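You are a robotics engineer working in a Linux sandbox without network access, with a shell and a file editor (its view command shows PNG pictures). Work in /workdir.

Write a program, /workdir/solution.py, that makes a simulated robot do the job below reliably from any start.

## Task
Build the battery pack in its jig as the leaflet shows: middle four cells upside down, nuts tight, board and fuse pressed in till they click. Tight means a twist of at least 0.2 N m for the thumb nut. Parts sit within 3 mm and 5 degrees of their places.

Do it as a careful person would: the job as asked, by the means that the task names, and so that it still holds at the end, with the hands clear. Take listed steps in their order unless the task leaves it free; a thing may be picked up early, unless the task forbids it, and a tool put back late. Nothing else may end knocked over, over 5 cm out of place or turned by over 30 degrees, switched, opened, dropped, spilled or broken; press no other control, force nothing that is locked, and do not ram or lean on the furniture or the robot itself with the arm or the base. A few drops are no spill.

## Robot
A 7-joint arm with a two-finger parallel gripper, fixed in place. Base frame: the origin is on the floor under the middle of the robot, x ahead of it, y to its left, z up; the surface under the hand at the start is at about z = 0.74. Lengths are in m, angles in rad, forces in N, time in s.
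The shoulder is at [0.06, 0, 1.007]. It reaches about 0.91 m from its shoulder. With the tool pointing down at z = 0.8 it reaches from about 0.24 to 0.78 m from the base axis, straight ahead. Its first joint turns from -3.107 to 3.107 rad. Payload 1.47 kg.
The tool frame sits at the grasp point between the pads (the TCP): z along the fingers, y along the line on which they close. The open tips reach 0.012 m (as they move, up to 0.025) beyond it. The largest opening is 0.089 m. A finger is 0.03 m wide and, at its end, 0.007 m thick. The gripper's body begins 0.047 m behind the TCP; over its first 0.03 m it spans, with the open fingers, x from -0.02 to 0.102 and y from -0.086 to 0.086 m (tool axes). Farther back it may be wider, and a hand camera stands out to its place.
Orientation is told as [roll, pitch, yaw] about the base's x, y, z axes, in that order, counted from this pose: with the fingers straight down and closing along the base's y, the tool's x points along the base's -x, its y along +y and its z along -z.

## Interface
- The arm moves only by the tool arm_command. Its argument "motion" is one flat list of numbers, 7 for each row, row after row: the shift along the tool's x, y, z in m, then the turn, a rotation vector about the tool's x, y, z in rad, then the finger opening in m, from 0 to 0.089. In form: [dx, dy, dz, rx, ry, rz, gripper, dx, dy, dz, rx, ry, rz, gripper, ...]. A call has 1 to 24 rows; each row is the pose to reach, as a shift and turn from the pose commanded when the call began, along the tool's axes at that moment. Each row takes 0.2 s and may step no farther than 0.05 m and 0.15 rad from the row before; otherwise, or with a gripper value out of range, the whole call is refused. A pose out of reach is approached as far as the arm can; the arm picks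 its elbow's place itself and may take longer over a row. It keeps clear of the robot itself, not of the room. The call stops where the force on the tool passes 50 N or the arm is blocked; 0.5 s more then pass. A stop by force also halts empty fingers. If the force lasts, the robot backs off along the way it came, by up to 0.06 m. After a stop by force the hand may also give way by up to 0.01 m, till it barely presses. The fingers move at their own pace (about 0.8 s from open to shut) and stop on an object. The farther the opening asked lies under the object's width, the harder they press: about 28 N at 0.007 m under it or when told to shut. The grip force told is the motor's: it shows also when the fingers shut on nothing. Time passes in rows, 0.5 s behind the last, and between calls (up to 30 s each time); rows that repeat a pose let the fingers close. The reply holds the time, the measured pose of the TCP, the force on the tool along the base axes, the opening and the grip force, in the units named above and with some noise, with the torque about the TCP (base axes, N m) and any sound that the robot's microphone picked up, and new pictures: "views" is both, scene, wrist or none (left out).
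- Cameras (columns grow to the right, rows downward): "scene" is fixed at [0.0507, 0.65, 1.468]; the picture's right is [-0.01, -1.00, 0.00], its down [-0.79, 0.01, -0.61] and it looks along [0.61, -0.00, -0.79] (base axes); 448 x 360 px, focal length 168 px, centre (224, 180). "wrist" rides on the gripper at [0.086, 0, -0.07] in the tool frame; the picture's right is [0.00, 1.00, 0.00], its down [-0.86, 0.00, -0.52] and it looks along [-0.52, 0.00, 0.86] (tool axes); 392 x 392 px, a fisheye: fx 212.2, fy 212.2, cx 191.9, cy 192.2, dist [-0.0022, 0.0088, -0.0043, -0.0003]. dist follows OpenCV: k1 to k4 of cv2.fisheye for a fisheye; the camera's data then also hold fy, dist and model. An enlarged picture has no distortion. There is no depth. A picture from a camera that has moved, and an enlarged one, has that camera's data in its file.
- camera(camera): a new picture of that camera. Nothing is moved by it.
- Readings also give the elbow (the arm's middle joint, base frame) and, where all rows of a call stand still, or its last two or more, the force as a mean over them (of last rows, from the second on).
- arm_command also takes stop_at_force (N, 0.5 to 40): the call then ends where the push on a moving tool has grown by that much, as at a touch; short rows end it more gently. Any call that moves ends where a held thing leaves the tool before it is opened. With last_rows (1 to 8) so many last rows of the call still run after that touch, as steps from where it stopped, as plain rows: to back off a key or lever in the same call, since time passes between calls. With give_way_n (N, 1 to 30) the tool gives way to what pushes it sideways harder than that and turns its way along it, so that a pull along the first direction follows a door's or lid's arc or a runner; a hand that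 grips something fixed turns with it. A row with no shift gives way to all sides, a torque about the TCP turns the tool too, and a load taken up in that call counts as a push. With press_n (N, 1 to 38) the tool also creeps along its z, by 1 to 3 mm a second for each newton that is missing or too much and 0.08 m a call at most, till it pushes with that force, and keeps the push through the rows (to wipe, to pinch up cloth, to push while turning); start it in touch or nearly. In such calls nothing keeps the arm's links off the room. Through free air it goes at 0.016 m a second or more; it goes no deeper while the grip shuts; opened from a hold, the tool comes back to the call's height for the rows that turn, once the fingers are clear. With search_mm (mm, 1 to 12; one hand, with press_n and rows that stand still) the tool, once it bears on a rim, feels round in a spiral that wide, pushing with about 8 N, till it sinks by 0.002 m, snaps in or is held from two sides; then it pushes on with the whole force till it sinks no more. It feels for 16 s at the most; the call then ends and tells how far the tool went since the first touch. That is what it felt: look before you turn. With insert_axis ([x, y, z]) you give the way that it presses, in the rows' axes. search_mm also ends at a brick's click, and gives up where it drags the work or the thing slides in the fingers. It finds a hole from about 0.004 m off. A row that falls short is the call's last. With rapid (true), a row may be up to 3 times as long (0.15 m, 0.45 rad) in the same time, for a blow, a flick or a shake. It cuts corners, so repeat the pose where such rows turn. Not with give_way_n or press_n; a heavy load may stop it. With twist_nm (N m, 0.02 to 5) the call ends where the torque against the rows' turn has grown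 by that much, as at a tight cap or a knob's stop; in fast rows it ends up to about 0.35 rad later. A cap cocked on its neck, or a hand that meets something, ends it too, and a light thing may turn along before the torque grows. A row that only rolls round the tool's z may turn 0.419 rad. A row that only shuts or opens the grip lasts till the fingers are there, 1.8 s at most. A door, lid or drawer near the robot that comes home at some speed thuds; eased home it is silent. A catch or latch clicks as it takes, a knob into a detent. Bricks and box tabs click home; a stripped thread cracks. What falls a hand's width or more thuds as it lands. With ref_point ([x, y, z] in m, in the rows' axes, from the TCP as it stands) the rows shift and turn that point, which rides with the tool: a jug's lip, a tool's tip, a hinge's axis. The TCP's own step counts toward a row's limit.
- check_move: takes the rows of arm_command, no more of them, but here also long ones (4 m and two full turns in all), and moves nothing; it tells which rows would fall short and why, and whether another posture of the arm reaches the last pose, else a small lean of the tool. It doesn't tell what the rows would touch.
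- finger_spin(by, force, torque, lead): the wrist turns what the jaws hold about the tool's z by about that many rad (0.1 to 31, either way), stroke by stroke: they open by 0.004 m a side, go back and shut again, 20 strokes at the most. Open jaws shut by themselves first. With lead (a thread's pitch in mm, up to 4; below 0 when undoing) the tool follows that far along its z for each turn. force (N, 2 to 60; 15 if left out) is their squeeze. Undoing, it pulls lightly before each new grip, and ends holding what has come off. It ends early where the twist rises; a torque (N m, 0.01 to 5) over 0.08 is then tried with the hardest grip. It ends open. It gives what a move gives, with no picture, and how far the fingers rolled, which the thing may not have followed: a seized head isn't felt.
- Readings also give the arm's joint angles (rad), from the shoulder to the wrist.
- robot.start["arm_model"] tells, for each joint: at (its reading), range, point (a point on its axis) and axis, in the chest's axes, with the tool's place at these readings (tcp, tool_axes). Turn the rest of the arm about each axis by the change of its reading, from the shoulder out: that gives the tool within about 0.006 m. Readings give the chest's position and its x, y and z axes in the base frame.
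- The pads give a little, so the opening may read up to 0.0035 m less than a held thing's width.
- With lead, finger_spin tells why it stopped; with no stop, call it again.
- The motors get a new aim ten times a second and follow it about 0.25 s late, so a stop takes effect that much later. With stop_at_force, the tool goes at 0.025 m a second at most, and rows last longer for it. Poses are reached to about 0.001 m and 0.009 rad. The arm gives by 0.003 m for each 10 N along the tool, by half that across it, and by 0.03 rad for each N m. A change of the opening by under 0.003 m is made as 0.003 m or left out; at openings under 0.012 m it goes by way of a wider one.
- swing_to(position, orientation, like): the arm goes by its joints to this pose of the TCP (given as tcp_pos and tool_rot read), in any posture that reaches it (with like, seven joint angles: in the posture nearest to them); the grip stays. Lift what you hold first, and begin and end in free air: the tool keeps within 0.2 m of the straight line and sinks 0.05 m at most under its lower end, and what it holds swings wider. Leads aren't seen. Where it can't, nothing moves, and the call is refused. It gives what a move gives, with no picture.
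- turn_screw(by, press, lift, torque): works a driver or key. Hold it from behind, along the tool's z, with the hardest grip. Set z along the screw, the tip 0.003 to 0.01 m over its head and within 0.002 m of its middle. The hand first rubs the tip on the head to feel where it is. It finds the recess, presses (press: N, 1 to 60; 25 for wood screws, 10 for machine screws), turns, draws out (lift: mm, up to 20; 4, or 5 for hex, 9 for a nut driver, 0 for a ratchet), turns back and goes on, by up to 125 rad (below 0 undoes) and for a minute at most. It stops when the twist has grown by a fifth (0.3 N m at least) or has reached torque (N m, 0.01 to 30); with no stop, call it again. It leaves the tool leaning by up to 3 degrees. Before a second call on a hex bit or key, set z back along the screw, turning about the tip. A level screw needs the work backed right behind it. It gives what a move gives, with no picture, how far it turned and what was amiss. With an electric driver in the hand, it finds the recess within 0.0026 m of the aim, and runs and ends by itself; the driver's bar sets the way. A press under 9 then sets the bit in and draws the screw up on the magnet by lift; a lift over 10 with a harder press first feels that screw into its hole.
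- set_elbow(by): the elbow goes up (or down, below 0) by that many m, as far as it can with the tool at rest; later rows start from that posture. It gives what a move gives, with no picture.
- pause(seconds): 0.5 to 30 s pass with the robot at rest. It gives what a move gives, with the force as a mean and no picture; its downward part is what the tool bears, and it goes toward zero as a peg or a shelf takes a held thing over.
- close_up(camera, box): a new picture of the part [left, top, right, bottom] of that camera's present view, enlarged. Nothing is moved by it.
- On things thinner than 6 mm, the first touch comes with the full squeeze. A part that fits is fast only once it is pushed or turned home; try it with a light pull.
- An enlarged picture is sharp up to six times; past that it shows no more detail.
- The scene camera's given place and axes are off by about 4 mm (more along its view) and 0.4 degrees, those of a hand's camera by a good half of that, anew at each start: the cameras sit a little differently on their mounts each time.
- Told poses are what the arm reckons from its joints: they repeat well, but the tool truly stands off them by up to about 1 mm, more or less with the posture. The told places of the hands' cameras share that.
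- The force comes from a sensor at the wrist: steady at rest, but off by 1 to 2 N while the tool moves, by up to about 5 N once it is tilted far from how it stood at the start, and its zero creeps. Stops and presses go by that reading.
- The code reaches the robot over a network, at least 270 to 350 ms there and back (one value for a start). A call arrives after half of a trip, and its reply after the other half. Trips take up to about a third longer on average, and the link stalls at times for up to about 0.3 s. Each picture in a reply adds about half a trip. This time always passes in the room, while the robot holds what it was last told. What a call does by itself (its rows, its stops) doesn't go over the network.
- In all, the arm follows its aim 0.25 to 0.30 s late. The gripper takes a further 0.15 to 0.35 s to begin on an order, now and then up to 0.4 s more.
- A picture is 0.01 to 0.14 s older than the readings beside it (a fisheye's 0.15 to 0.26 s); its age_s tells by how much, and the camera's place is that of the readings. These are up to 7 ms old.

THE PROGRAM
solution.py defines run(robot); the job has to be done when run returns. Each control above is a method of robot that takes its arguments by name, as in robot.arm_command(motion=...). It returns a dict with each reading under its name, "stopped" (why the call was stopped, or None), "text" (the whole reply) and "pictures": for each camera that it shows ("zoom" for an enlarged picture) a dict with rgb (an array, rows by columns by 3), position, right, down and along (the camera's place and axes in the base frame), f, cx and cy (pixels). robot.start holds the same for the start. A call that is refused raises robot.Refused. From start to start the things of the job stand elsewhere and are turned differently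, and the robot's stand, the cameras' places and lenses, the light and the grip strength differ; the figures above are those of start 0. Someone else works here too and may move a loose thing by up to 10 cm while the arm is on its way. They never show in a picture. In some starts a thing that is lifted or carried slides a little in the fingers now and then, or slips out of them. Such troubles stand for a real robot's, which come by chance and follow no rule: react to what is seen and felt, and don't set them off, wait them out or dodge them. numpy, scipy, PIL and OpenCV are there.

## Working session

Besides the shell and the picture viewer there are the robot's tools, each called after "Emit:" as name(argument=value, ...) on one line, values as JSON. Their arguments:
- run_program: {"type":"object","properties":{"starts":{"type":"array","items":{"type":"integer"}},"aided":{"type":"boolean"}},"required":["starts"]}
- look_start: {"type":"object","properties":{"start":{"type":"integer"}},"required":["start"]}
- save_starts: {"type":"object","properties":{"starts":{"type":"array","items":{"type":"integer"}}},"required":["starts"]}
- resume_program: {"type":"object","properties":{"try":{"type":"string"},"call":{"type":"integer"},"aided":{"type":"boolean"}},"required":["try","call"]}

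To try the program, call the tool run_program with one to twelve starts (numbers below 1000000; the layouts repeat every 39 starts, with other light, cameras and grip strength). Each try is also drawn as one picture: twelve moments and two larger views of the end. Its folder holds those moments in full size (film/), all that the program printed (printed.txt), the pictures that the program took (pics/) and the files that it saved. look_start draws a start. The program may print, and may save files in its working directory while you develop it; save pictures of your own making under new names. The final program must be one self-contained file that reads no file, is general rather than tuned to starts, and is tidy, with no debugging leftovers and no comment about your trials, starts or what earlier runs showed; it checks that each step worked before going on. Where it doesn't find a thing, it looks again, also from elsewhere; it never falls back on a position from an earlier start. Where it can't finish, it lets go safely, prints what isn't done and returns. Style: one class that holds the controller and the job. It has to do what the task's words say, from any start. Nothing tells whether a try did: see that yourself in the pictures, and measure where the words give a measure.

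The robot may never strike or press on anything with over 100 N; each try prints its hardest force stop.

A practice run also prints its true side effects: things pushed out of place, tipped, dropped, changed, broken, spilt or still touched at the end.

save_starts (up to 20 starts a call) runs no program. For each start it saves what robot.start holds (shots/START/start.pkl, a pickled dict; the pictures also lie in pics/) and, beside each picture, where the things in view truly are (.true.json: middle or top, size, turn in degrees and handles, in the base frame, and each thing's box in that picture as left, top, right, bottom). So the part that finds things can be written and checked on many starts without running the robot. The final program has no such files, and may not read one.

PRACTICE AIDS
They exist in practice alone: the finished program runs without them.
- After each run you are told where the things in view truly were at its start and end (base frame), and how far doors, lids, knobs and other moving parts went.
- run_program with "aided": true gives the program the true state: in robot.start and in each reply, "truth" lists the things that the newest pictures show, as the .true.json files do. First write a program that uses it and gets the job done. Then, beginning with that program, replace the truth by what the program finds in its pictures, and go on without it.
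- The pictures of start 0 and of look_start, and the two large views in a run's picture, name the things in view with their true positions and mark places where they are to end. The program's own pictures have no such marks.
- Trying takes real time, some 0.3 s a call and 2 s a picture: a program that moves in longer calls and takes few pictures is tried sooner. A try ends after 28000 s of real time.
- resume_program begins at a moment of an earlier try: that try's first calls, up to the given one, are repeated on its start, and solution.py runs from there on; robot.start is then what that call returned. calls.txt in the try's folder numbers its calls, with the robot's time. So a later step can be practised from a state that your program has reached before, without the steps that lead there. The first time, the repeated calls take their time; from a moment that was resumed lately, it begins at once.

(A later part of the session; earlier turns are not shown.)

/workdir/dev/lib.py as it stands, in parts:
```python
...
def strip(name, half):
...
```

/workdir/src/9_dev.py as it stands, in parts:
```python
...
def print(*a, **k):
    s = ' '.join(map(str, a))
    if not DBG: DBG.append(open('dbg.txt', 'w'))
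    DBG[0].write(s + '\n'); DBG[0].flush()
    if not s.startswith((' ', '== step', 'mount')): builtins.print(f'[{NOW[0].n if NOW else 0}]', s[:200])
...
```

Emit:
run_program(starts=[2,9,12], aided=true)

```text
start 2: the program ran to its end; ended at 443 s after 309 calls; force stops 0; side effects: none; picture: runs/020_start2/film.png
truly, at the start (base frame, m): round cell middle [0.099, 0.587, 0.779], turned -116.0 degrees; round cell middle [0.128, 0.557, 0.779], turned -69.0 degrees; round cell middle [0.157, 0.526, 0.779], turned -22.0 degrees; round cell middle [0.186, 0.496, 0.779], turned -115.0 degrees; round cell middle [0.13, 0.616, 0.779], turned -68.0 degrees; round cell middle [0.159, 0.586, 0.779], turned -21.0 degrees; round cell middle [0.188, 0.555, 0.779], turned -114.0 degrees; round cell middle [0.217, 0.525, 0.779], turned -67.0 degrees; round cell middle [0.219, 0.734, 0.775], turned -152.0 degrees; round cell middle [0.189, 0.615, 0.779], turned -113.0 degrees; round cell middle [0.218, 0.584, 0.779], turned -66.0 degrees; round cell middle [0.247, 0.554, 0.779], turned -19.0 degrees; upper cell holder middle [0.482, 0.062, 0.747], turned -30.0 degrees; long copper strip middle [0.256, 0.298, 0.75], turned 121.0 degrees; short copper strip middle [0.395, 0.484, 0.75], turned 51.0 degrees; clamp lid middle [0.53, 0.177, 0.76], turned -45.0 degrees
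truly, at the end (base frame, m): round cell middle [0.099, 0.587, 0.779], turned -116.0 degrees; round cell middle [0.128, 0.557, 0.779], turned -69.0 degrees; round cell middle [0.157, 0.526, 0.779], turned -22.0 degrees; round cell middle [0.186, 0.496, 0.779], turned -115.0 degrees; round cell middle [0.13, 0.616, 0.779], turned -68.0 degrees; round cell middle [0.159, 0.586, 0.779], turned -21.0 degrees; round cell middle [0.188, 0.555, 0.779], turned -114.0 degrees; round cell middle [0.217, 0.525, 0.779], turned -67.0 degrees; round cell middle [0.219, 0.734, 0.775], turned -152.0 degrees; round cell middle [0.189, 0.615, 0.779], turned -113.0 degrees; round cell middle [0.218, 0.584, 0.779], turned -66.0 degrees; round cell middle [0.247, 0.554, 0.779], turned -19.0 degrees; upper cell holder middle [0.482, 0.062, 0.747], turned -30.0 degrees; long copper strip middle [0.256, 0.298, 0.75], turned 121.0 degrees; short copper strip middle [0.395, 0.484, 0.75], turned 51.0 degrees; clamp lid middle [0.53, 0.177, 0.76], turned -45.0 degrees
[309] sits False 309 [0. 0. 0.]

start 9: the program ran to its end; ended at 459 s after 312 calls; force stops 1, the hardest at 50 N; side effects: none; picture: runs/020_start9/film.png
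truly, at the start (base frame, m): round cell middle [0.106, 0.547, 0.779], turned -105.0 degrees; round cell middle [0.141, 0.523, 0.779], turned -58.0 degrees; round cell middle [0.175, 0.499, 0.779], turned -11.0 degrees; round cell middle [0.209, 0.475, 0.779], turned -104.0 degrees; round cell middle [0.13, 0.582, 0.779], turned -57.0 degrees; round cell middle [0.165, 0.558, 0.779], turned -10.0 degrees; round cell middle [0.199, 0.534, 0.779], turned -103.0 degrees; round cell middle [0.244, 0.388, 0.775], turned 128.0 degrees; round cell middle [0.396, 0.698, 0.775], turned 174.0 degrees; round cell middle [0.189, 0.592, 0.779], turned -102.0 degrees; round cell middle [0.223, 0.568, 0.779], turned -55.0 degrees; round cell middle [0.258, 0.544, 0.779], turned -8.0 degrees; upper cell holder middle [0.5, 0.07, 0.747], turned -62.0 degrees; long copper strip middle [0.37, 0.261, 0.75], turned -32.0 degrees; short copper strip middle [0.526, 0.393, 0.75], turned -113.0 degrees; clamp lid middle [0.636, 0.091, 0.76], turned -50.0 degrees
truly, at the end (base frame, m): round cell middle [0.106, 0.547, 0.779], turned -105.0 degrees; round cell middle [0.141, 0.523, 0.779], turned -58.0 degrees; round cell middle [0.175, 0.499, 0.779], turned -11.0 degrees; round cell middle [0.209, 0.475, 0.779], turned -104.0 degrees; round cell middle [0.13, 0.582, 0.779], turned -57.0 degrees; round cell middle [0.165, 0.558, 0.779], turned -10.0 degrees; round cell middle [0.199, 0.534, 0.779], turned -103.0 degrees; round cell middle [0.244, 0.388, 0.775], turned 128.0 degrees; round cell middle [0.396, 0.698, 0.775], turned 174.0 degrees; round cell middle [0.189, 0.592, 0.779], turned -102.0 degrees; round cell middle [0.223, 0.568, 0.779], turned -55.0 degrees; round cell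 middle [0.258, 0.544, 0.779], turned -8.0 degrees; upper cell holder middle [0.5, 0.07, 0.747], turned -62.0 degrees; long copper strip middle [0.37, 0.261, 0.75], turned -32.0 degrees; short copper strip middle [0.526, 0.393, 0.75], turned -113.0 degrees; clamp lid middle [0.636, 0.091, 0.76], turned -50.0 degrees
[312] sits False 312 [0. 0. 0.]

start 12: the program crashed; ended at 67 s after 37 calls; force stops 0; side effects: none; picture: runs/020_start12/film.png
truly, at the start (base frame, m): round cell middle [0.186, 0.641, 0.779], turned -132.0 degrees; round cell middle [0.206, 0.604, 0.779], turned -85.0 degrees; round cell middle [0.226, 0.567, 0.779], turned -38.0 degrees; round cell middle [0.246, 0.53, 0.779], turned -131.0 degrees; round cell middle [0.223, 0.661, 0.779], turned -84.0 degrees; round cell middle [0.243, 0.624, 0.779], turned -37.0 degrees; round cell middle [0.263, 0.587, 0.779], turned -130.0 degrees; round cell middle [0.282, 0.55, 0.779], turned -83.0 degrees; round cell middle [0.26, 0.68, 0.779], turned -36.0 degrees; round cell middle [0.28, 0.644, 0.779], turned -129.0 degrees; round cell middle [0.299, 0.607, 0.779], turned -82.0 degrees; round cell middle [0.319, 0.57, 0.779], turned -35.0 degrees; upper cell holder middle [0.612, -0.006, 0.747], turned 143.0 degrees; long copper strip middle [0.37, 0.309, 0.75], turned -10.0 degrees; short copper strip middle [0.501, 0.465, 0.75], turned 114.0 degrees; clamp lid middle [0.596, 0.141, 0.76], turned -43.0 degrees
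truly, at the end (base frame, m): round cell middle [0.186, 0.641, 0.779], turned -132.0 degrees; round cell middle [0.206, 0.604, 0.779], turned -85.0 degrees; round cell middle [0.226, 0.567, 0.779], turned -38.0 degrees; round cell middle [0.246, 0.53, 0.779], turned -131.0 degrees; round cell middle [0.223, 0.661, 0.779], turned -84.0 degrees; round cell middle [0.243, 0.624, 0.779], turned -37.0 degrees; round cell middle [0.263, 0.587, 0.779], turned -130.0 degrees; round cell middle [0.282, 0.55, 0.779], turned -83.0 degrees; round cell middle [0.26, 0.68, 0.779], turned -36.0 degrees; round cell middle [0.28, 0.644, 0.779], turned -129.0 degrees; round cell middle [0.299, 0.607, 0.779], turned -82.0 degrees; round cell middle [0.319, 0.57, 0.779], turned -35.0 degrees; upper cell holder middle [0.612, -0.006, 0.747], turned 143.0 degrees; long copper strip middle [0.37, 0.309, 0.75], turned -10.0 degrees; short copper strip middle [0.501, 0.465, 0.75], turned 114.0 degrees; clamp lid middle [0.596, 0.141, 0.76], turned -43.0 degrees
Traceback (most recent call last):
  File "solution.py", line 1875, in run
    return HOOK(b)
  File "solution.py", line 1894, in hook
    b.fetch(board, BOARD.grasps)
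    ~~~~~~~^^^^^^^^^^^^^^^^^^^^^
  File "solution.py", line 1494, in fetch
    self.put_aside(thing, grasps)
    ~~~~~~~~~~~~~~^^^^^^^^^^^^^^^
  File "solution.py", line 1470, in put_aside
    if self.take(thing, thing.part.rough + thing.part.grasps):
       ~~~~~~~~~^^^^^^^^^^^^^^^^^^^^^^^^^^^^^^^^^^^^^^^^^^^^^
  File "solution.py", line 1328, in take
    self.seize(thing, *way)
    ~~~~~~~~~~^^^^^^^^^^^^^
  File "solution.py", line 1353, in seize
    self.move(raised(self.aim, 0.025), 0.008)
    ~~~~~~~~~^^^^^^^^^^^^^^^^^^^^^^^^^^^^^^^^
  File "solution.py", line 864, in move
    stopped = self.follow(self.line(self.aim, goal, pace))["stopped"]
              ~~~~~~~~~~~^^^^^^^^^^^^^^^^^^^^^^^^^^^^^^^^^
  File "solution.py", line 853, in follow
    raise RuntimeError(f"the {name} slipped out of the fingers")
RuntimeError: the circuit board slipped out of the fingers
```

```bash
cd /workdir; for s in 2 9; do echo "--- $s"; grep -E "^  (P|F|T|sits) " runs/020_start$s/dbg.txt | cut -c1-170; grep -E "hold|sits" runs/020_start$s/fits.txt | cut -c1-140; done; python3 - <<'E'
import re,ast
for run in ('020_start2','020_start9'):
    out=[];last=0
    for l in open(f'runs/{run}/log.txt'):
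        if l[0]=='#': continue
        n,name,rest=l.split(' ',2); r=ast.literal_eval(rest.split(' -> ')[1].strip())
        g=r.get('gripper_force')
        if g is not None and g>5 and abs(g-last)>3: out.append(f"{n}{name[:2]}:{g:.0f}/{r['finger_gap']*1000:.1f}"); last=g
    print(run,' '.join(out))
E
```

```text
--- 2
  P -1.6 0 from [-1.2, 0.1] touch [-2.1, 0.4, 8.7] push [-2.0, 0.9, 7.2] [0.9, -0.8, 5.5] False 91
  P -0.8 0 from [-0.6, 0.1] touch [-0.6, 0.6, 8.0] push [-0.9, 0.5, 8.0] [0.7, -1.2, 5.0] False 99
  P 0.0 0 from [0.2, 0.4] touch [0.2, 0.1, 7.9] push [0.3, 0.4, 7.9] [0.6, -1.2, 4.8] False 110
  P 0.8000000000000003 0 from [0.9, 0.1] touch [1.0, 0.1, 7.9] push [1.0, 0.1, 7.9] [0.4, -1.6, 4.6] False 121
  P 1.6 0 from [1.6, -0.1] touch [1.5, -0.2, 7.6] push [1.6, -0.1, 7.5] [0.4, -1.4, 4.9] False 128
  P -1.6 -2.4 from [-1.8, -2.9] touch [-1.3, -2.5, 7.5] push [-1.2, -2.3, 7.4] [0.0, -2.1, 5.8] False 0
  P -1.6 -1.5999999999999999 from [-1.7, -1.5] touch [-1.3, -1.4, 7.3] push [-1.2, -1.4, 7.3] [-0.1, -1.8, 6.0] False 0
  P -1.6 -0.7999999999999998 from [-1.4, -0.9] touch [-0.9, -0.5, 7.7] push [-1.2, -0.3, 6.9] [-0.1, -0.2, 4.6] False 0
  P -1.6 4.440892098500626e-16 from [-1.3, 0.1] touch [-1.4, 0.4, 7.6] push [-1.2, 0.7, 6.1] [0.5, -0.8, 4.6] False 165
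  P -1.6 0.8000000000000003 from [-1.3, 0.8] touch [-0.9, 0.9, 7.1] push [-1.0, 1.1, 6.2] [0.9, -0.8, 5.1] False 0
  P -1.6 1.6 from [-2.1, 1.9] touch [-2.0, 2.0, 7.1] push [-1.8, 1.9, 7.0] [-0.2, -1.8, 5.4] False 0
  P -1.6 2.400000000000001 from [-1.8, 2.4] touch [-1.6, 2.4, 6.7] push [-1.5, 2.5, 6.6] [-0.3, -1.9, 5.0] False 0
  P -3.2 4.440892098500626e-16 from [-3.4, 0.1] touch [-3.0, 0.4, 6.6] push [-3.0, 0.4, 5.7] [0.3, -1.5, 7.2] False 0
  P -2.4000000000000004 4.440892098500626e-16 from [-2.3, 0.2] touch [-2.2, -0.0, 6.7] push [-2.2, -0.0, 6.6] [0.7, -1.4, 4.6] False 0
  P -1.6 4.440892098500626e-16 from [-1.5, 0.2] touch [-1.5, 0.0, 6.5] push [-1.5, 0.1, 6.4] [0.5, -1.3, 4.9] False 217
  P -0.7999999999999998 4.440892098500626e-16 from [-0.5, -0.1] touch [-0.1, -0.2, 6.2] push [-0.1, -0.2, 6.2] [0.3, -1.3, 5.0] False 225
  P 0.0 4.440892098500626e-16 from [0.1, -0.0] touch [-0.1, -0.1, 5.6] push [0.2, 0.1, 5.5] [1.6, 0.2, 5.1] False 236
  F [0.2, 0.6, 4.0] [-0.3, -0.1, 3.0] False
  F [0.2, 0.7, 3.3] [0.6, -1.3, 6.4] False
  F [0.1, 0.5, 3.2] [0.4, -0.7, 9.0] False
  F [0.2, 0.5, 3.1] [0.8, -1.4, 11.6] False
  F [0.1, 0.0, 3.5] [-0.3, 0.3, 2.3] False 259
  sits False 263 [0. 0. 0.]
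  T [-0.2, 0.3, -12.2] [-0.1, -1.6, 3.9] False
  T [-0.2, 0.3, -12.2] [-0.8, -2.2, 7.6] False
  T [-0.1, 0.3, -12.3] [-0.5, -2.1, 10.9] False
  T [-0.1, 0.3, -12.3] [-1.4, -2.6, 14.8] False
  T [-0.1, 0.2, -12.3] [-2.1, -3.5, 18.6] False
  T [-0.1, 0.0, -12.3] [-0.4, -1.9, 22.7] False
  T [-0.1, 0.0, -12.3] [-1.4, -2.2, 27.0] False
  T [-0.2, -0.1, -12.3] [-2.1, -3.0, 31.0] False
  T [-0.1, -0.2, -12.3] [-1.9, -4.0, 36.1] False
  T [-0.4, -0.3, -12.4] [-1.6, -2.9, 39.2] False
  [42] hold circuit board share 0.91 change [-0.8 -0.  -2.1] [-0.3  0.1  0.2] at [0.5606 0.3598 0.8113]
  [62] hold fuse share 0.81 change [-2.   0.1  0.1] [ 0.1 -1.1 -0. ] at [0.3413 0.1956 0.8018]
  [79] hold fuse share 0.85 change [-0.2  0.1 -0.3] [-0. -0.  0.] at [0.5766 0.3516 0.7721]
  [81] hold fuse share 0.89 change [ 0.1 -0.  -0.1] [-0.  0.  0.] at [0.5768 0.3516 0.7723]
  [240] hold fuse share 0.70 change [-1.8 -0.1  1.7] [ -0.1 -13.2   0.1] at [0.5755 0.3527 0.7747]
  [263] sits fuse share 0.00 change [ 0. -0.  0.] [ 0.  0. -0.] at [0.576  0.3513 0.7578]
  [309] sits fuse share 0.04 change [ 0. -0.  0.] [ 0.  0. -0.] at [0.576  0.3513 0.7578]
--- 9
  P -1.6 0 from [-1.6, 0.1] touch [-1.5, 0.2, 6.5] push [-1.4, 0.5, 6.5] [0.6, -1.7, 4.8] False 92
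  P -0.8 0 from [-0.9, 0.3] touch [-0.6, 0.5, 6.7] push [-0.6, 0.6, 5.3] [0.4, -0.9, 4.9] False 103
  P 0.0 0 from [-0.2, 0.1] touch [-0.1, 0.2, 6.6] push [-0.0, 0.2, 6.6] [-0.3, -0.2, 4.6] False 114
  P 0.8000000000000003 0 from [1.0, 0.0] touch [1.2, 0.5, 6.2] push [1.3, 0.8, 6.2] [0.7, -1.6, 4.8] False 121
  P 1.6 0 from [1.8, 0.1] touch [2.1, 0.2, 6.2] push [1.5, 0.4, 6.1] [0.3, -1.5, 6.4] False 132
  P -0.8 -2.4 from [-0.8, -2.3] touch [-0.7, -2.0, 6.8] push [-0.6, -1.2, 5.2] [0.3, -1.2, 6.1] False 0
  P -0.8 -1.5999999999999999 from [-0.7, -1.2] touch [-0.5, -1.1, 6.0] push [-1.1, -1.0, 4.8] [0.1, -1.4, 5.2] False 0
  P -0.8 -0.7999999999999998 from [-0.8, -0.4] touch [-0.5, -0.7, 5.9] push [-0.5, -0.7, 5.9] [0.4, -1.9, 5.9] False 161
  P -0.8 4.440892098500626e-16 from [-0.6, 0.0] touch [-0.3, 0.4, 6.0] push [-0.3, 0.4, 5.9] [0.6, -1.0, 5.8] False 171
  P -0.8 0.8000000000000003 from [-0.9, 0.5] touch [-0.5, 1.2, 5.9] push [-0.5, 1.5, 5.8] [-0.1, -0.5, 4.7] False 180
  P -0.8 1.6 from [-1.1, 1.8] touch [-0.8, 1.7, 5.9] push [-0.6, 1.9, 5.8] [0.6, -1.0, 5.6] False 0
  P -0.8 2.400000000000001 from [-0.6, 2.7] touch [-0.3, 2.7, 5.7] push [-0.3, 3.1, 5.7] [0.6, -1.2, 6.0] False 0
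  P -2.4000000000000004 -1.5999999999999999 from [-2.5, -1.5] touch [-2.5, -0.9, 5.4] push [-2.4, -1.0, 4.7] [0.4, -1.9, 5.7] False 0
  P -1.6 -1.5999999999999999 from [-1.4, -1.8] touch [-1.0, -0.7, 5.9] push [-1.4, -0.7, 5.9] [1.1, -0.4, 5.6] False 0
  P -0.8 -1.5999999999999999 from [-0.8, -1.7] touch [-0.4, -1.6, 5.8] push [-0.7, -1.3, 5.8] [1.0, -1.8, 5.1] False 0
  P 2.220446049250313e-16 -1.5999999999999999 from [0.2, -1.5] touch [0.3, -1.8, 5.2] push [0.3, -1.3, 5.1] [0.8, -1.0, 5.9] False 238
  P 0.8 -1.5999999999999999 from [0.6, -1.3] touch [0.8, -1.2, 5.1] push [0.8, -1.2, 5.1] [0.9, -0.2, 4.6] False 0
  F [-2.1, -1.0, 4.8] [0.1, -0.3, 3.0] False
  F [-1.9, -1.0, 3.6] [0.7, -1.6, 6.1] False
  F [-2.0, -0.8, 3.6] [0.6, -1.3, 8.7] False
  F [-2.0, -0.8, 3.5] [0.3, -2.9, 11.7] False
  F [-1.9, -2.2, 4.3] [-0.1, 0.4, 1.6] False 268
  sits False 272 [0. 0. 0.]
  T [0.2, 0.2, -9.8] [-0.3, 0.4, 3.4] False
  T [0.4, 1.2, -10.0] [0.4, 0.3, 7.0] False
  T [0.4, 1.2, -10.1] [-0.2, -2.7, 11.8] False
  T [0.4, 1.3, -10.2] [-0.7, -3.3, 15.8] False
  T [0.4, 1.2, -10.3] [-0.8, -2.2, 18.7] False
  T [0.4, 1.2, -10.3] [-0.4, -3.1, 22.9] False
  T [0.3, 1.2, -10.4] [-0.7, -3.8, 27.0] False
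  T [0.3, 1.2, -10.4] [-1.2, -4.3, 31.0] False
  T [0.6, 1.2, -10.4] [-0.5, -3.7, 35.3] False
  T [0.5, 1.1, -10.4] [-1.1, -4.2, 40.0] False
  [46] hold circuit board share 0.91 change [ 0.4  0.2 -0.1] [-0.   0.  -0.1] at [0.4606 0.4607 0.8096]
  [68] hold fuse share 0.71 change [-1.2  0.3  0.8] [-0.1 -0.3 -0.1] at [-0.0421  0.6041  0.8014]
  [85] hold fuse share 0.83 change [-0.5  0.1 -0.6] [-0.  -0.1 -0. ] at [0.4728 0.4539 0.7736]
  [87] hold fuse share 0.83 change [ 0.  -0.  -0.1] [ 0.  0. -0.] at [0.4737 0.4535 0.7727]
  [252] hold fuse share 0.72 change [-0.6  0.1  0.8] [-0.1 -6.3 -0.1] at [0.4729 0.4538 0.7745]
  [272] sits fuse share 0.12 change [0. 0. 0.] [-0.  0.  0.] at [0.4735 0.4527 0.7578]
  [312] sits fuse share 0.00 change [0. 0. 0.] [-0.  0.  0.] at [0.4735 0.4527 0.7578]
020_start2 36ar:28/26.1 56ar:20/19.1 74ar:28/19.1 264ar:22/0.0
020_start9 40ar:28/26.0 62ar:20/19.2 80ar:27/19.2 273ar:21/0.0
```

```bash
cd /workdir; wc -l src/*.py; cat src/6_job.py
```

```text
  234 src/1_geom.py
  266 src/2_parts.py
  282 src/3_vision.py
  243 src/4_arm.py
  264 src/5_see.py
  476 src/6_job.py
  124 src/9_dev.py
 1889 total

    # ------------------------------------------------------------ handling

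    def find(self, *parts):
        """The loose things of these kinds, the surest first; looks round if none is beyond doubt."""
        for search in range(3):
            known = sorted((thing for part in parts for thing in self.loose(part)),
                           key=lambda thing: (thing.doubts, parts.index(thing.part), -thing.score))
            if known and known[0].doubts <= search + 1:
                return [thing for thing in known if thing.doubts == known[0].doubts]
            if search < 2:
                self.grip(OPEN)
                self.survey(wide=search > 0)
        raise RuntimeError(f"no {parts[0].name} is to be seen")

    def confirm(self, thing):
        """Makes sure from where the hand is that a thing lies where the map has it, and measures it."""
        self.look()
        if not any(other is thing for other in self.things):
            raise RuntimeError(f"the {thing.part.name} isn't where it was")
        if not self.measure(thing):
            thing.doubts += 1
            raise RuntimeError(f"the {thing.part.name} doesn't look like one from near by")

    def inspect(self, thing):
        """Goes to look at a thing from above."""
        self.opening = max(self.opening, 0.05)
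        self.travel(self.viewpoints(apply(thing.pose, thing.part.corners.mean(0)), 0.22)[0])
        self.confirm(thing)

    def take(self, thing, grasps):
        """Picks a thing up. Tells whether there was room for one of these grasps."""
        for looks in range(5):
            way = next(self.ways_to_take(thing, grasps), None)
            if way is None:
                return False
            tool = way[0] @ way[1].tool
            if looks and apart(self.aim, tool) < 0.015 and angle_between(self.aim, tool) < 0.3:
                self.seize(thing, *way)
                self.rise()
                return True
            self.opening = max(self.opening, 0.05)
            self.travel(raised(tool, HOVER))
            self.confirm(thing)
        raise RuntimeError(f"the {thing.part.name} doesn't stay put")

    def seize(self, thing, T, grasp, spare):
        """Comes down on a thing at the pose T from just over it, grips it and lifts it a little."""
        tool, self.opening = T @ grasp.tool, grasp.width + spare
        over = raised(tool, HOVER)
        self.follow(self.line(self.aim, over, 0.03) + self.line(over, raised(tool, 0.03), 0.008))
        if self.feel(tool) > 0.002 and self.feel(tool, 3) > 0.002:
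            self.shunned.append(tool)
            self.move(raised(self.aim, HOVER))
            raise RuntimeError(f"the fingers met something on their way down to the {thing.part.name}")
        self.grip(grasp.width - 0.008)
        if not -0.0045 < self.gap - grasp.width < 0.003:
            self.grip(grasp.width + spare)
            self.move(raised(self.aim, HOVER))
            raise RuntimeError(f"the fingers didn't close on the {thing.part.name}")
        centred = grasp.tool @ twist(-untwist(inv(self.tool) @ tool) * [1, 0, 1, 0, 1, 0])
        self.held, self.grasp = thing, SimpleNamespace(tool=centred, width=grasp.width)
        thing.in_pack = False
        self.move(raised(self.aim, 0.025), 0.008)

    def let_go(self, spare=0.01):
        """Opens the fingers a little and draws them up off the thing."""
        thing, self.held = self.held, None
        self.grip(self.grasp.width + spare)
        across = self.aim[:3, 1]
        self.move(pose(*0.02 * ([0, 0, 1] - across * across[2])) @ self.aim, 0.01)
        return thing

    def set_down(self, part, then=()):
        """Sets the held thing on a free spot of the mat as this part, so that a grasp of then fits it."""
        for _ in range(4):
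            T = next(self.places_for(part, then), None)
            if T is None:
                break
            self.travel(raised(T @ self.grasp.tool, HOVER))
            self.look()
            self.check_hold()
            tool = T @ self.grasp.tool
            if self.has_room(raised(tool, 0.002), self.grasp.width, 0.01) and self.has_berth(self.held, T, 0.009):
                self.move(raised(tool, 0.03))
                if self.feel(raised(tool, -0.003), 3, 0.002) < 0.01:
                    thing = self.let_go()
                    thing.part, thing.pose, thing.doubts = part, T, 0
                    return thing
                self.move(raised(tool, HOVER))
            self.avoided.append(T[:2, 3])
        raise RuntimeError(f"there is no free spot for the {part.name}")

    def has_berth(self, thing, T, margin):
        """Whether a thing at this pose on the mat keeps this far from the others."""
        return self.room(apply(raised(T, margin + MM), thing.part.skin), thing) > margin

    def places_for(self, part, then):
        corners = apply(part.rest, part.corners)
        for margin in (0.012, 0.002):
            for spot in self.free_spots(np.abs(corners[:, :2]).max(0).min() + 2 * margin):
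                poses = [pose(*spot, TABLE, yaw) @ part.rest for yaw in turns(12)]
                for T in sorted(poses, key=lambda T: angle_between(T @ self.grasp.tool, self.aim)):
                    grasps = [(raised(T, 0.002), self.grasp)] + [(T, grasp) for grasp in then[:1]]
                    if self.is_mat(apply(T, part.skin)) and self.has_berth(self.held, T, 0.01 + margin) and all(
                            self.has_room(at @ grasp.tool, grasp.width, SPARE + margin) and self.reaches(at @ grasp.tool)
                            for at, grasp in grasps):
                        yield T

    def is_mat(self, points):
        return self.mat[self.on_map(points[:, :2])].mean() > 0.9

    def ways_to_shove(self, thing):
        """Poses of the fingertips behind a thing, and shifts after which the hand can take it."""
        points = apply(thing.pose, thing.part.skin)
        foot = np.r_[points[:, :2].mean(0), max(points[:, 2].min(), TABLE)]
        out = foot[:2] - self.arm.points[0, :2]
        headings = [yaw_of(wall.pose) + turn for wall in self.things for turn in turns(4)
                    if wall is not thing and distance_to(wall.part.solids[0], apply(inv(wall.pose), points)).min() < 0.03]
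        headings += [np.arctan2(out[1], out[0]) + turn for turn in sorted(wrap(turns(24)), key=abs)]
        for length, heading in product((0.03, 0.07, 0.13, 0.2), headings):
            back, side = pose(yaw=heading)[:3, :2].T
            shifts = [pose(*-back * way) for way in np.linspace(0, length, 7)]
            if not (all(self.has_berth(thing, shift @ thing.pose, 0.0001) for shift in shifts[2:])
                    and self.is_mat(apply(shifts[-1], points))):
                continue
            behind = foot + back * (((points - foot) @ back).max() + 0.005)
            tools = (fingertips_at(behind + side * aside * MM + back * 0.004 * np.tan(np.radians(tilt)), heading, tilt)
                     for aside in (0, 4, -4, 8, -8, 12, -12) for tilt in (10, 30, 45, 55))
            tool = next((tool for tool in tools if all(self.has_room(raised(shift @ tool, 0.002), RAKE, 0, thing)
                                                       for shift in shifts) and self.reaches(tool)), None)
            if tool is not None and any(self.ways_to_take(thing, thing.part.grasps + thing.part.rough, shifts[-1])):
                yield tool, shifts[-1]

    def shove(self, thing):
        """Pushes a thing over the mat with the fingertips, to where the hand can take it."""
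        way = None if thing.part is CELL else next(self.ways_to_shove(thing), None)
        if way is None:
            raise RuntimeError(f"there is no room to take the {thing.part.name}")
        tool, shift = way
        self.grip(RAKE)
        self.travel(raised(tool, 0.025))
        if self.feel(raised(tool, -0.003), 3, 0.002) < 0.005:
            start = raised(self.aim, 0.002)
            self.follow([start, start])
            self.follow(self.line(start, shift @ start, 0.004), stop_at_force=8)
            thing.pose = pose(*(self.tool - start)[:2, 3] * 0.85) @ thing.pose
        else:
            self.shunned.append(tool)
        self.move(self.aim @ pose(z=-0.03), 0.01)
        self.inspect(thing)

    def lay_flat(self, fuse):
        """Takes a fuse that doesn't lie flat on the mat, and lets it tip over there."""
        axes = self.measure_tumbled(fuse)
        if axes is None:
            return
        face, heights = axes[0], np.arange(-4, np.abs(axes[:, 2]) @ FUSE_BODY / MM - 2)
        grasps = (grasp for height, aside in product(heights, (0, 0.002, -0.002))
                  for axis, width in zip(axes, (5, 19)) if abs(axis[2]) < 0.65
                  for grasp in top_grasps(width, height, (0, 4, -4), leans=TILTS + FAR[:1], deep=4,
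                                          frame=pose(yaw=np.arctan2(-axis[0], axis[1])) @ pose(y=aside)))
        way = next(self.ways_to_take(fuse, grasps), None)
        if way is None:
            raise RuntimeError("there is no room to take the fuse")
        self.travel(raised(way[0] @ way[1].tool, HOVER))
        self.seize(fuse, *way)
        self.rise()
        lean = np.cross(face * np.sign(face[2] + 1e-9), [0, 0, 0.6])
        tool = twist([0, 0, 0, *lean]) @ self.grasp.tool
        lowest = apply(TUMBLED.rest @ tool, hand_skin(self.grasp.width + 0.025)[0])[:, 2].min()
        self.grasp.tool = raised(tool, max(0, -lowest))
        self.forget(self.set_down(TUMBLED))
        self.grip(0.05)
        self.move(raised(self.aim, HOVER))
        self.look()

    def put_aside(self, thing, then=()):
        """Moves a thing, with any grasp, to a free spot where a grasp of then fits it."""
        for tries in range(4):
            if self.take(thing, thing.part.rough + thing.part.grasps):
                return self.set_down(thing.part, then)
            (self.shove if tries else self.inspect)(thing)
        raise RuntimeError(f"there is no room to take the {thing.part.name}")

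    def rider_on(self, carrier):
        """A loose thing that lies on this one, if there is any."""
        middle, half, _ = carrier.part.solids[0]
        for thing in sorted(self.things, key=lambda thing: thing.doubts):
            aside = np.abs(apply(inv(carrier.pose), thing.pose[:3, 3]) - middle) - half
            if (self.is_loose(thing) and thing.part not in (*FIXED, carrier.part) and thing.doubts < 2
                    and thing.pose[2, 3] > carrier.pose[2, 3] + 0.003 and aside[:2].max() < 0.005):
                return thing
        return None

    def fetch(self, thing, grasps):
        """Takes a thing with one of these grasps; where none fits, it first moves it to a free spot."""
        for _ in range(5 if thing.part in CARRIERS else 0):
            self.inspect(thing)
            rider = self.rider_on(thing)
            if rider is None:
                break
            (self.lay_flat if rider.part in (FUSE, TUMBLED) else self.put_aside)(rider)
        if not self.take(thing, grasps):
            self.put_aside(thing, grasps)
            if not self.take(thing, grasps):
                raise RuntimeError(f"there is no room to take the {thing.part.name}")

    # ------------------------------------------------------------ putting parts into the pack

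    def placed(self, part, near=None):
        """The thing of this kind that is in the pack (near a pose), if there is one."""
        return next((thing for thing in self.things if thing.part is part and thing.in_pack
                     and (near is None or apart(thing.pose, near) < 0.01)), None)

    def seat(self, x, y, z, base=None):
        """A pose over the jig (mm), in line with a part that is in the pack, if one is given."""
        T = self.placed(base).pose if base else self.jig.pose
        return pose(*T[:2, 3], self.jig.pose[2, 3], yaw_of(T)) @ pose(x * MM, y * MM, z * MM)

    def way_in(self, target):
        """The pose of the held part in the pack, and how far over it the fingers have to let go."""
        ways = []
        for T in self.equals(self.held.part, target):
            tool = T @ self.grasp.tool
            if self.reaches(tool):
                drop = next((drop for drop in np.arange(0, 0.02, MM)
                             if self.has_room(raised(tool, drop), self.grasp.width, 0.006)), None)
                if drop is not None:
                    ways.append((drop + 0.001 * abs(posture(self.arm, tool)[6]), len(ways), T, drop))
        if not ways:
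            raise RuntimeError(f"there is no way to put the {self.held.part.name} in")
        return min(ways)[2:]

    def sinks(self, way, force):
        """Presses with this force at most, and takes the load off. Tells whether the tool sank by way."""
        level = self.tool[2, 3] - way
        self.push(force, way + MM)
        sank = self.tool[2, 3] < level
        self.push(0)
        return sank

    def insert(self, target, depth, within=0.00035):
        """Lowers the held part to a pose, where it could be stopped at depth over it by a rim.

        Where it is stopped, it is tried a little to each side. The fuse is stopped in its socket too,
        but there by springs that give. Gives the pose that the part is to have.
        """
        name, (target, drop) = self.held.part.name, self.way_in(target)
        for looks in range(3):
            hover = raised(target @ self.grasp.tool, depth + 0.008)
            if looks and norm(hover[:3, 3] - self.aim[:3, 3]) < 0.003 and angle_between(hover, self.aim) < 0.03:
                break
            self.travel(hover)
            if not self.check_hold():
                raise RuntimeError(f"the {name} doesn't sit in the fingers as it should")
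        goal, slack = raised(target @ self.grasp.tool, drop), min(0.003, max(depth / 2, 0.002))
        self.settle(raised(goal, depth + 0.008 - drop), within)
        goal = raised(self.aim, goal[2, 3] - self.aim[2, 3])
        for x, y in PROBES:
            tried = pose(*self.jig.pose[:3, :3] @ [x * MM, y * MM, 0]) @ goal
            if x or y:
                over = raised(tried, self.tool[2, 3] - goal[2, 3] + 0.005)
                self.follow([raised(self.aim, 0.005), over])
            short = self.feel(tried, 5, 0.003 if depth > 0.01 else 0.0015)
            print('   insert', name, 'drop', drop, 'probe', x, y, 'short', round(short, 4))  #DBG
            if short < slack or (self.sinks(0.0008, 16) if self.held.part is FUSE else self.sinks(short - slack, 8)):
                return target
        self.move(raised(goal, depth + 0.01), 0.008)
        raise RuntimeError(f"the {name} doesn't go in")

    def leave(self, target):
        """Lets go of a part in the pack. Tells whether it then sits at its place."""
        thing = self.let_go(0.006)
        thing.pose, thing.in_pack = target, True
        self.opening = max(self.opening, 0.05)
        self.move(raised(self.aim, 0.04))
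        return self.sits(thing, target)

    def put_in(self, target, depth, within=0.00035):
        """Puts the held part at its place; where it comes to lie askew, it takes it and tries again."""
        thing = self.held
        for _ in range(3):
            if self.leave(self.insert(target, depth, within)):
                return
            way = next(self.ways_to_take(thing, thing.part.grasps), None)
            if way is None:
                break
            self.travel(raised(way[0] @ way[1].tool, HOVER))
            self.seize(thing, *way)
            self.rise()
        raise RuntimeError(f"the {thing.part.name} doesn't sit at its place")

    def press_home(self):
        """Pushes harder and harder till a click is heard, and once more; then takes the load off."""
        for force in (12, 23, 34, 45):
            home = self.clicked
            self.push(force)
            print('   push', force, self.tool[:3, 3], self.force, self.clicked)  #DBG
            if home:
                break
        self.push(0)

    # ------------------------------------------------------------ the steps

    def get_ready(self):
        self.find_jig()
        self.calibrate()
        self.survey()

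    def next_cell(self, grasps):
        """A cell to go on with: one that lies, else one that stands outside the tray, else any."""
        cells = self.find(CELL, LYING_CELL)
        cells.sort(key=lambda cell: (cell.part is CELL, cell.pose[2, 3] > TABLE + 0.002, apart(cell.pose, self.jig.pose)))
        return next((cell for cell in cells if cell.part is LYING_CELL or any(self.ways_to_take(cell, grasps))), cells[0])

    def set_cell(self, x, y):
        """Sets a cell in. One that goes upside down is first laid down and then taken by its other end."""
        turned = abs(x) < 25
        cell = self.next_cell(PLUS_END if turned else CELL.grasps)
        if cell.part is CELL and turned:
            self.fetch(cell, PLUS_END)
            self.set_down(LYING_CELL, MINUS_END)
        if cell.part is LYING_CELL:
            self.fetch(cell, MINUS_END if turned else PLUS_END)
        else:
            self.fetch(cell, CELL.grasps)
        self.put_in(self.seat(x, y, 6) @ (UPSIDE_DOWN if turned else np.eye(4)), 0.07, 0.001)

    def set_part(self, part, x, z, depth, base=None):
        self.fetch(self.find(part)[0], part.grasps)
        self.put_in(self.seat(x, 0, z, base), depth)

    def set_nut(self, x):
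        """Starts a nut on its stud, if there is none yet, and runs it down till it is tight."""
        seat = self.seat(x, 0, 83)
        nut = self.placed(NUT, seat)
        if nut:
            way = next(self.ways_to_take(nut, NUT.grasps), None)
            if way is None:
                raise RuntimeError("there is no room for the fingers round a nut")
            self.opening = way[1].width + way[2]
            self.travel(raised(way[0] @ way[1].tool, 0.02))
            self.feel(way[0] @ way[1].tool)
        else:
            self.fetch(self.find(NUT)[0], NUT.grasps)
            self.insert(raised(seat, 0.0065), 0.0035)
            if self.tool[2, 2] > -np.cos(0.04):
                raise RuntimeError("the nut has tilted in the fingers")
            self.follow([self.aim @ pose(yaw=0.3 * k) for k in range(1, 8)], press_n=5, twist_nm=0.15)
            nut, self.held = self.held, None
            nut.in_pack = True
        tight = self.tighten(nut, seat)
        self.opening = 0.05
        self.move(raised(self.aim, HOVER), 0.015)
        if not (tight and self.sits(nut, seat)):
            raise RuntimeError("a nut isn't tight on the lid")

    def tighten(self, nut, seat):
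        """Turns the nut between the fingers till it is tight. Tells whether it came tight."""
        axis, home = self.tool[:2, 3], (seat @ NUT.grasps[0].tool)[2, 3]
        for _ in range(6):
            reply = self.call("finger_spin", by=31, lead=1.0, torque=TIGHT)
            self.aim, self.opening = self.tool, self.gap
            nut.pose = raised(seat, max(0, self.tool[2, 3] - home))
            if self.gap < 0.028:
                self.forget(nut)
                break
            if "rose to the torque" in (reply["stopped"] or ""):
                return True
            if self.tool[2, 3] < home - 0.002:
                break
            self.settle(tool_pose(*axis, self.tool[2, 3], heading_of(self.tool)), 0.0006)
        return False

    def click_in(self, part, seat, depth, travel):
        """Puts a part in till travel is left, and presses it home: in the grip, else with the fingertips."""
        thing = self.placed(part)
        if not thing:
            thing = self.find(part)[0]
            self.fetch(thing, part.grasps)
            self.clicked = False
            seat = raised(self.insert(raised(seat, travel), depth - travel), -travel)
            self.press_home()
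            self.leave(seat)
            if thing.score < SEEN and not self.clicked:
                self.forget(thing)
                raise RuntimeError(f"the {part.name} didn't stay in the pack")
        if not self.clicked:
            top = apply(thing.pose, max((middle + [0, 0, half[2]] for middle, half, _ in part.solids), key=lambda p: p[2]))
            tools = [fingertips_at(top, yaw_of(seat) + turn) for turn in turns(4)]
            tool = next((tool for tool in tools if self.reaches(tool)), tools[0])
            self.grip(0)
            self.travel(raised(tool, 0.015))
            self.feel(raised(tool, -0.005), 4, 0.002)
            self.press_home()
            self.move(raised(self.aim, 0.03))
            self.grip(0.05)
            self.move(raised(self.aim, 0.03))
        seat = min(self.equals(part, seat), key=lambda T: angle_between(T, thing.pose))
        if not (self.clicked and self.sits(thing, seat)):
            raise RuntimeError(f"the {part.name} hasn't clicked home")

    def set_board(self):
        seat = self.seat(12.5, 0, 83.3)
        seat[:2, 3] = (self.placed(LONG_STRIP).pose[:2, 3] + self.placed(SHORT_STRIP).pose[:2, 3]) / 2
        self.click_in(BOARD, seat, 0.013, 0.004)

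    def set_fuse(self):
        for _ in range(0 if self.placed(FUSE) else 5):
            fuse = self.find(FUSE, TUMBLED)[0]
            if fuse.part is FUSE and not fuse.doubts and fuse.pose[2, 3] < TABLE + 0.006:
                break
            self.lay_flat(fuse)
        self.click_in(FUSE, self.seat(16, 0, 91.6, BOARD), 0.0065, 0.002)

    def steps(self):
        return [("finding the jig and the parts", self.get_ready),
                *[(f"cell {k + 1}", self.set_cell, x, y) for k, (x, y) in enumerate(POCKETS)],
                ("upper cell holder", self.set_part, UPPER, 0, 64, 0.030),
                ("long strip", self.set_part, LONG_STRIP, -25.4, 76, 0.003, UPPER),
                ("short strip", self.set_part, SHORT_STRIP, 50.4, 76, 0.003, UPPER),
                ("lid", self.set_part, LID, 0, 78, 0.019),
                ("first nut", self.set_nut, STUDS[0]),
                ("second nut", self.set_nut, STUDS[1]),
                ("tightening the first nut again", self.set_nut, STUDS[0]),
                ("circuit board", self.set_board),
                ("fuse", self.set_fuse)]

    def recover(self):
        """Frees the hand after a step went wrong, and looks at what is there."""
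        if not self.held and self.opening < self.gap - 0.002:
            self.grip(self.gap + 0.008)
        self.rise()
        if self.held:
            self.check_hold()
            self.set_down(self.held.part)
            self.rise()
        self.grip(OPEN)
        self.look()

    def give_up(self):
        """Lets go safely: on a free spot, or else on whatever lies below."""
        with suppress(RuntimeError):
            self.recover()
        with suppress(RuntimeError):
            if self.held:
                self.feel(raised(self.aim, TABLE - self.body(self.aim)[:, 2].min()), 3)
                self.let_go()

    def build(self, steps):
        """Does the steps in their order. Gives the names of those that aren't done."""
        for done, (name, step, *arguments) in enumerate(steps):
            for attempt in range(ATTEMPTS):
                try:
                    if attempt:
                        self.recover()
                    step(*arguments)
                    break
                except RuntimeError as trouble:
                    print(f"{name}: {trouble}")
            else:
                self.give_up()
                return [name for name, *_ in steps[done:]]
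        return []

    def work(self):
        undone = self.build(self.steps())
        with suppress(RuntimeError):
            self.rise()
            self.move(raised(self.aim, HOVER))
        print("Not done: " + ", ".join(undone) if undone else "The pack is built.")


def run(robot):
    PackBuilder(robot).work()
```

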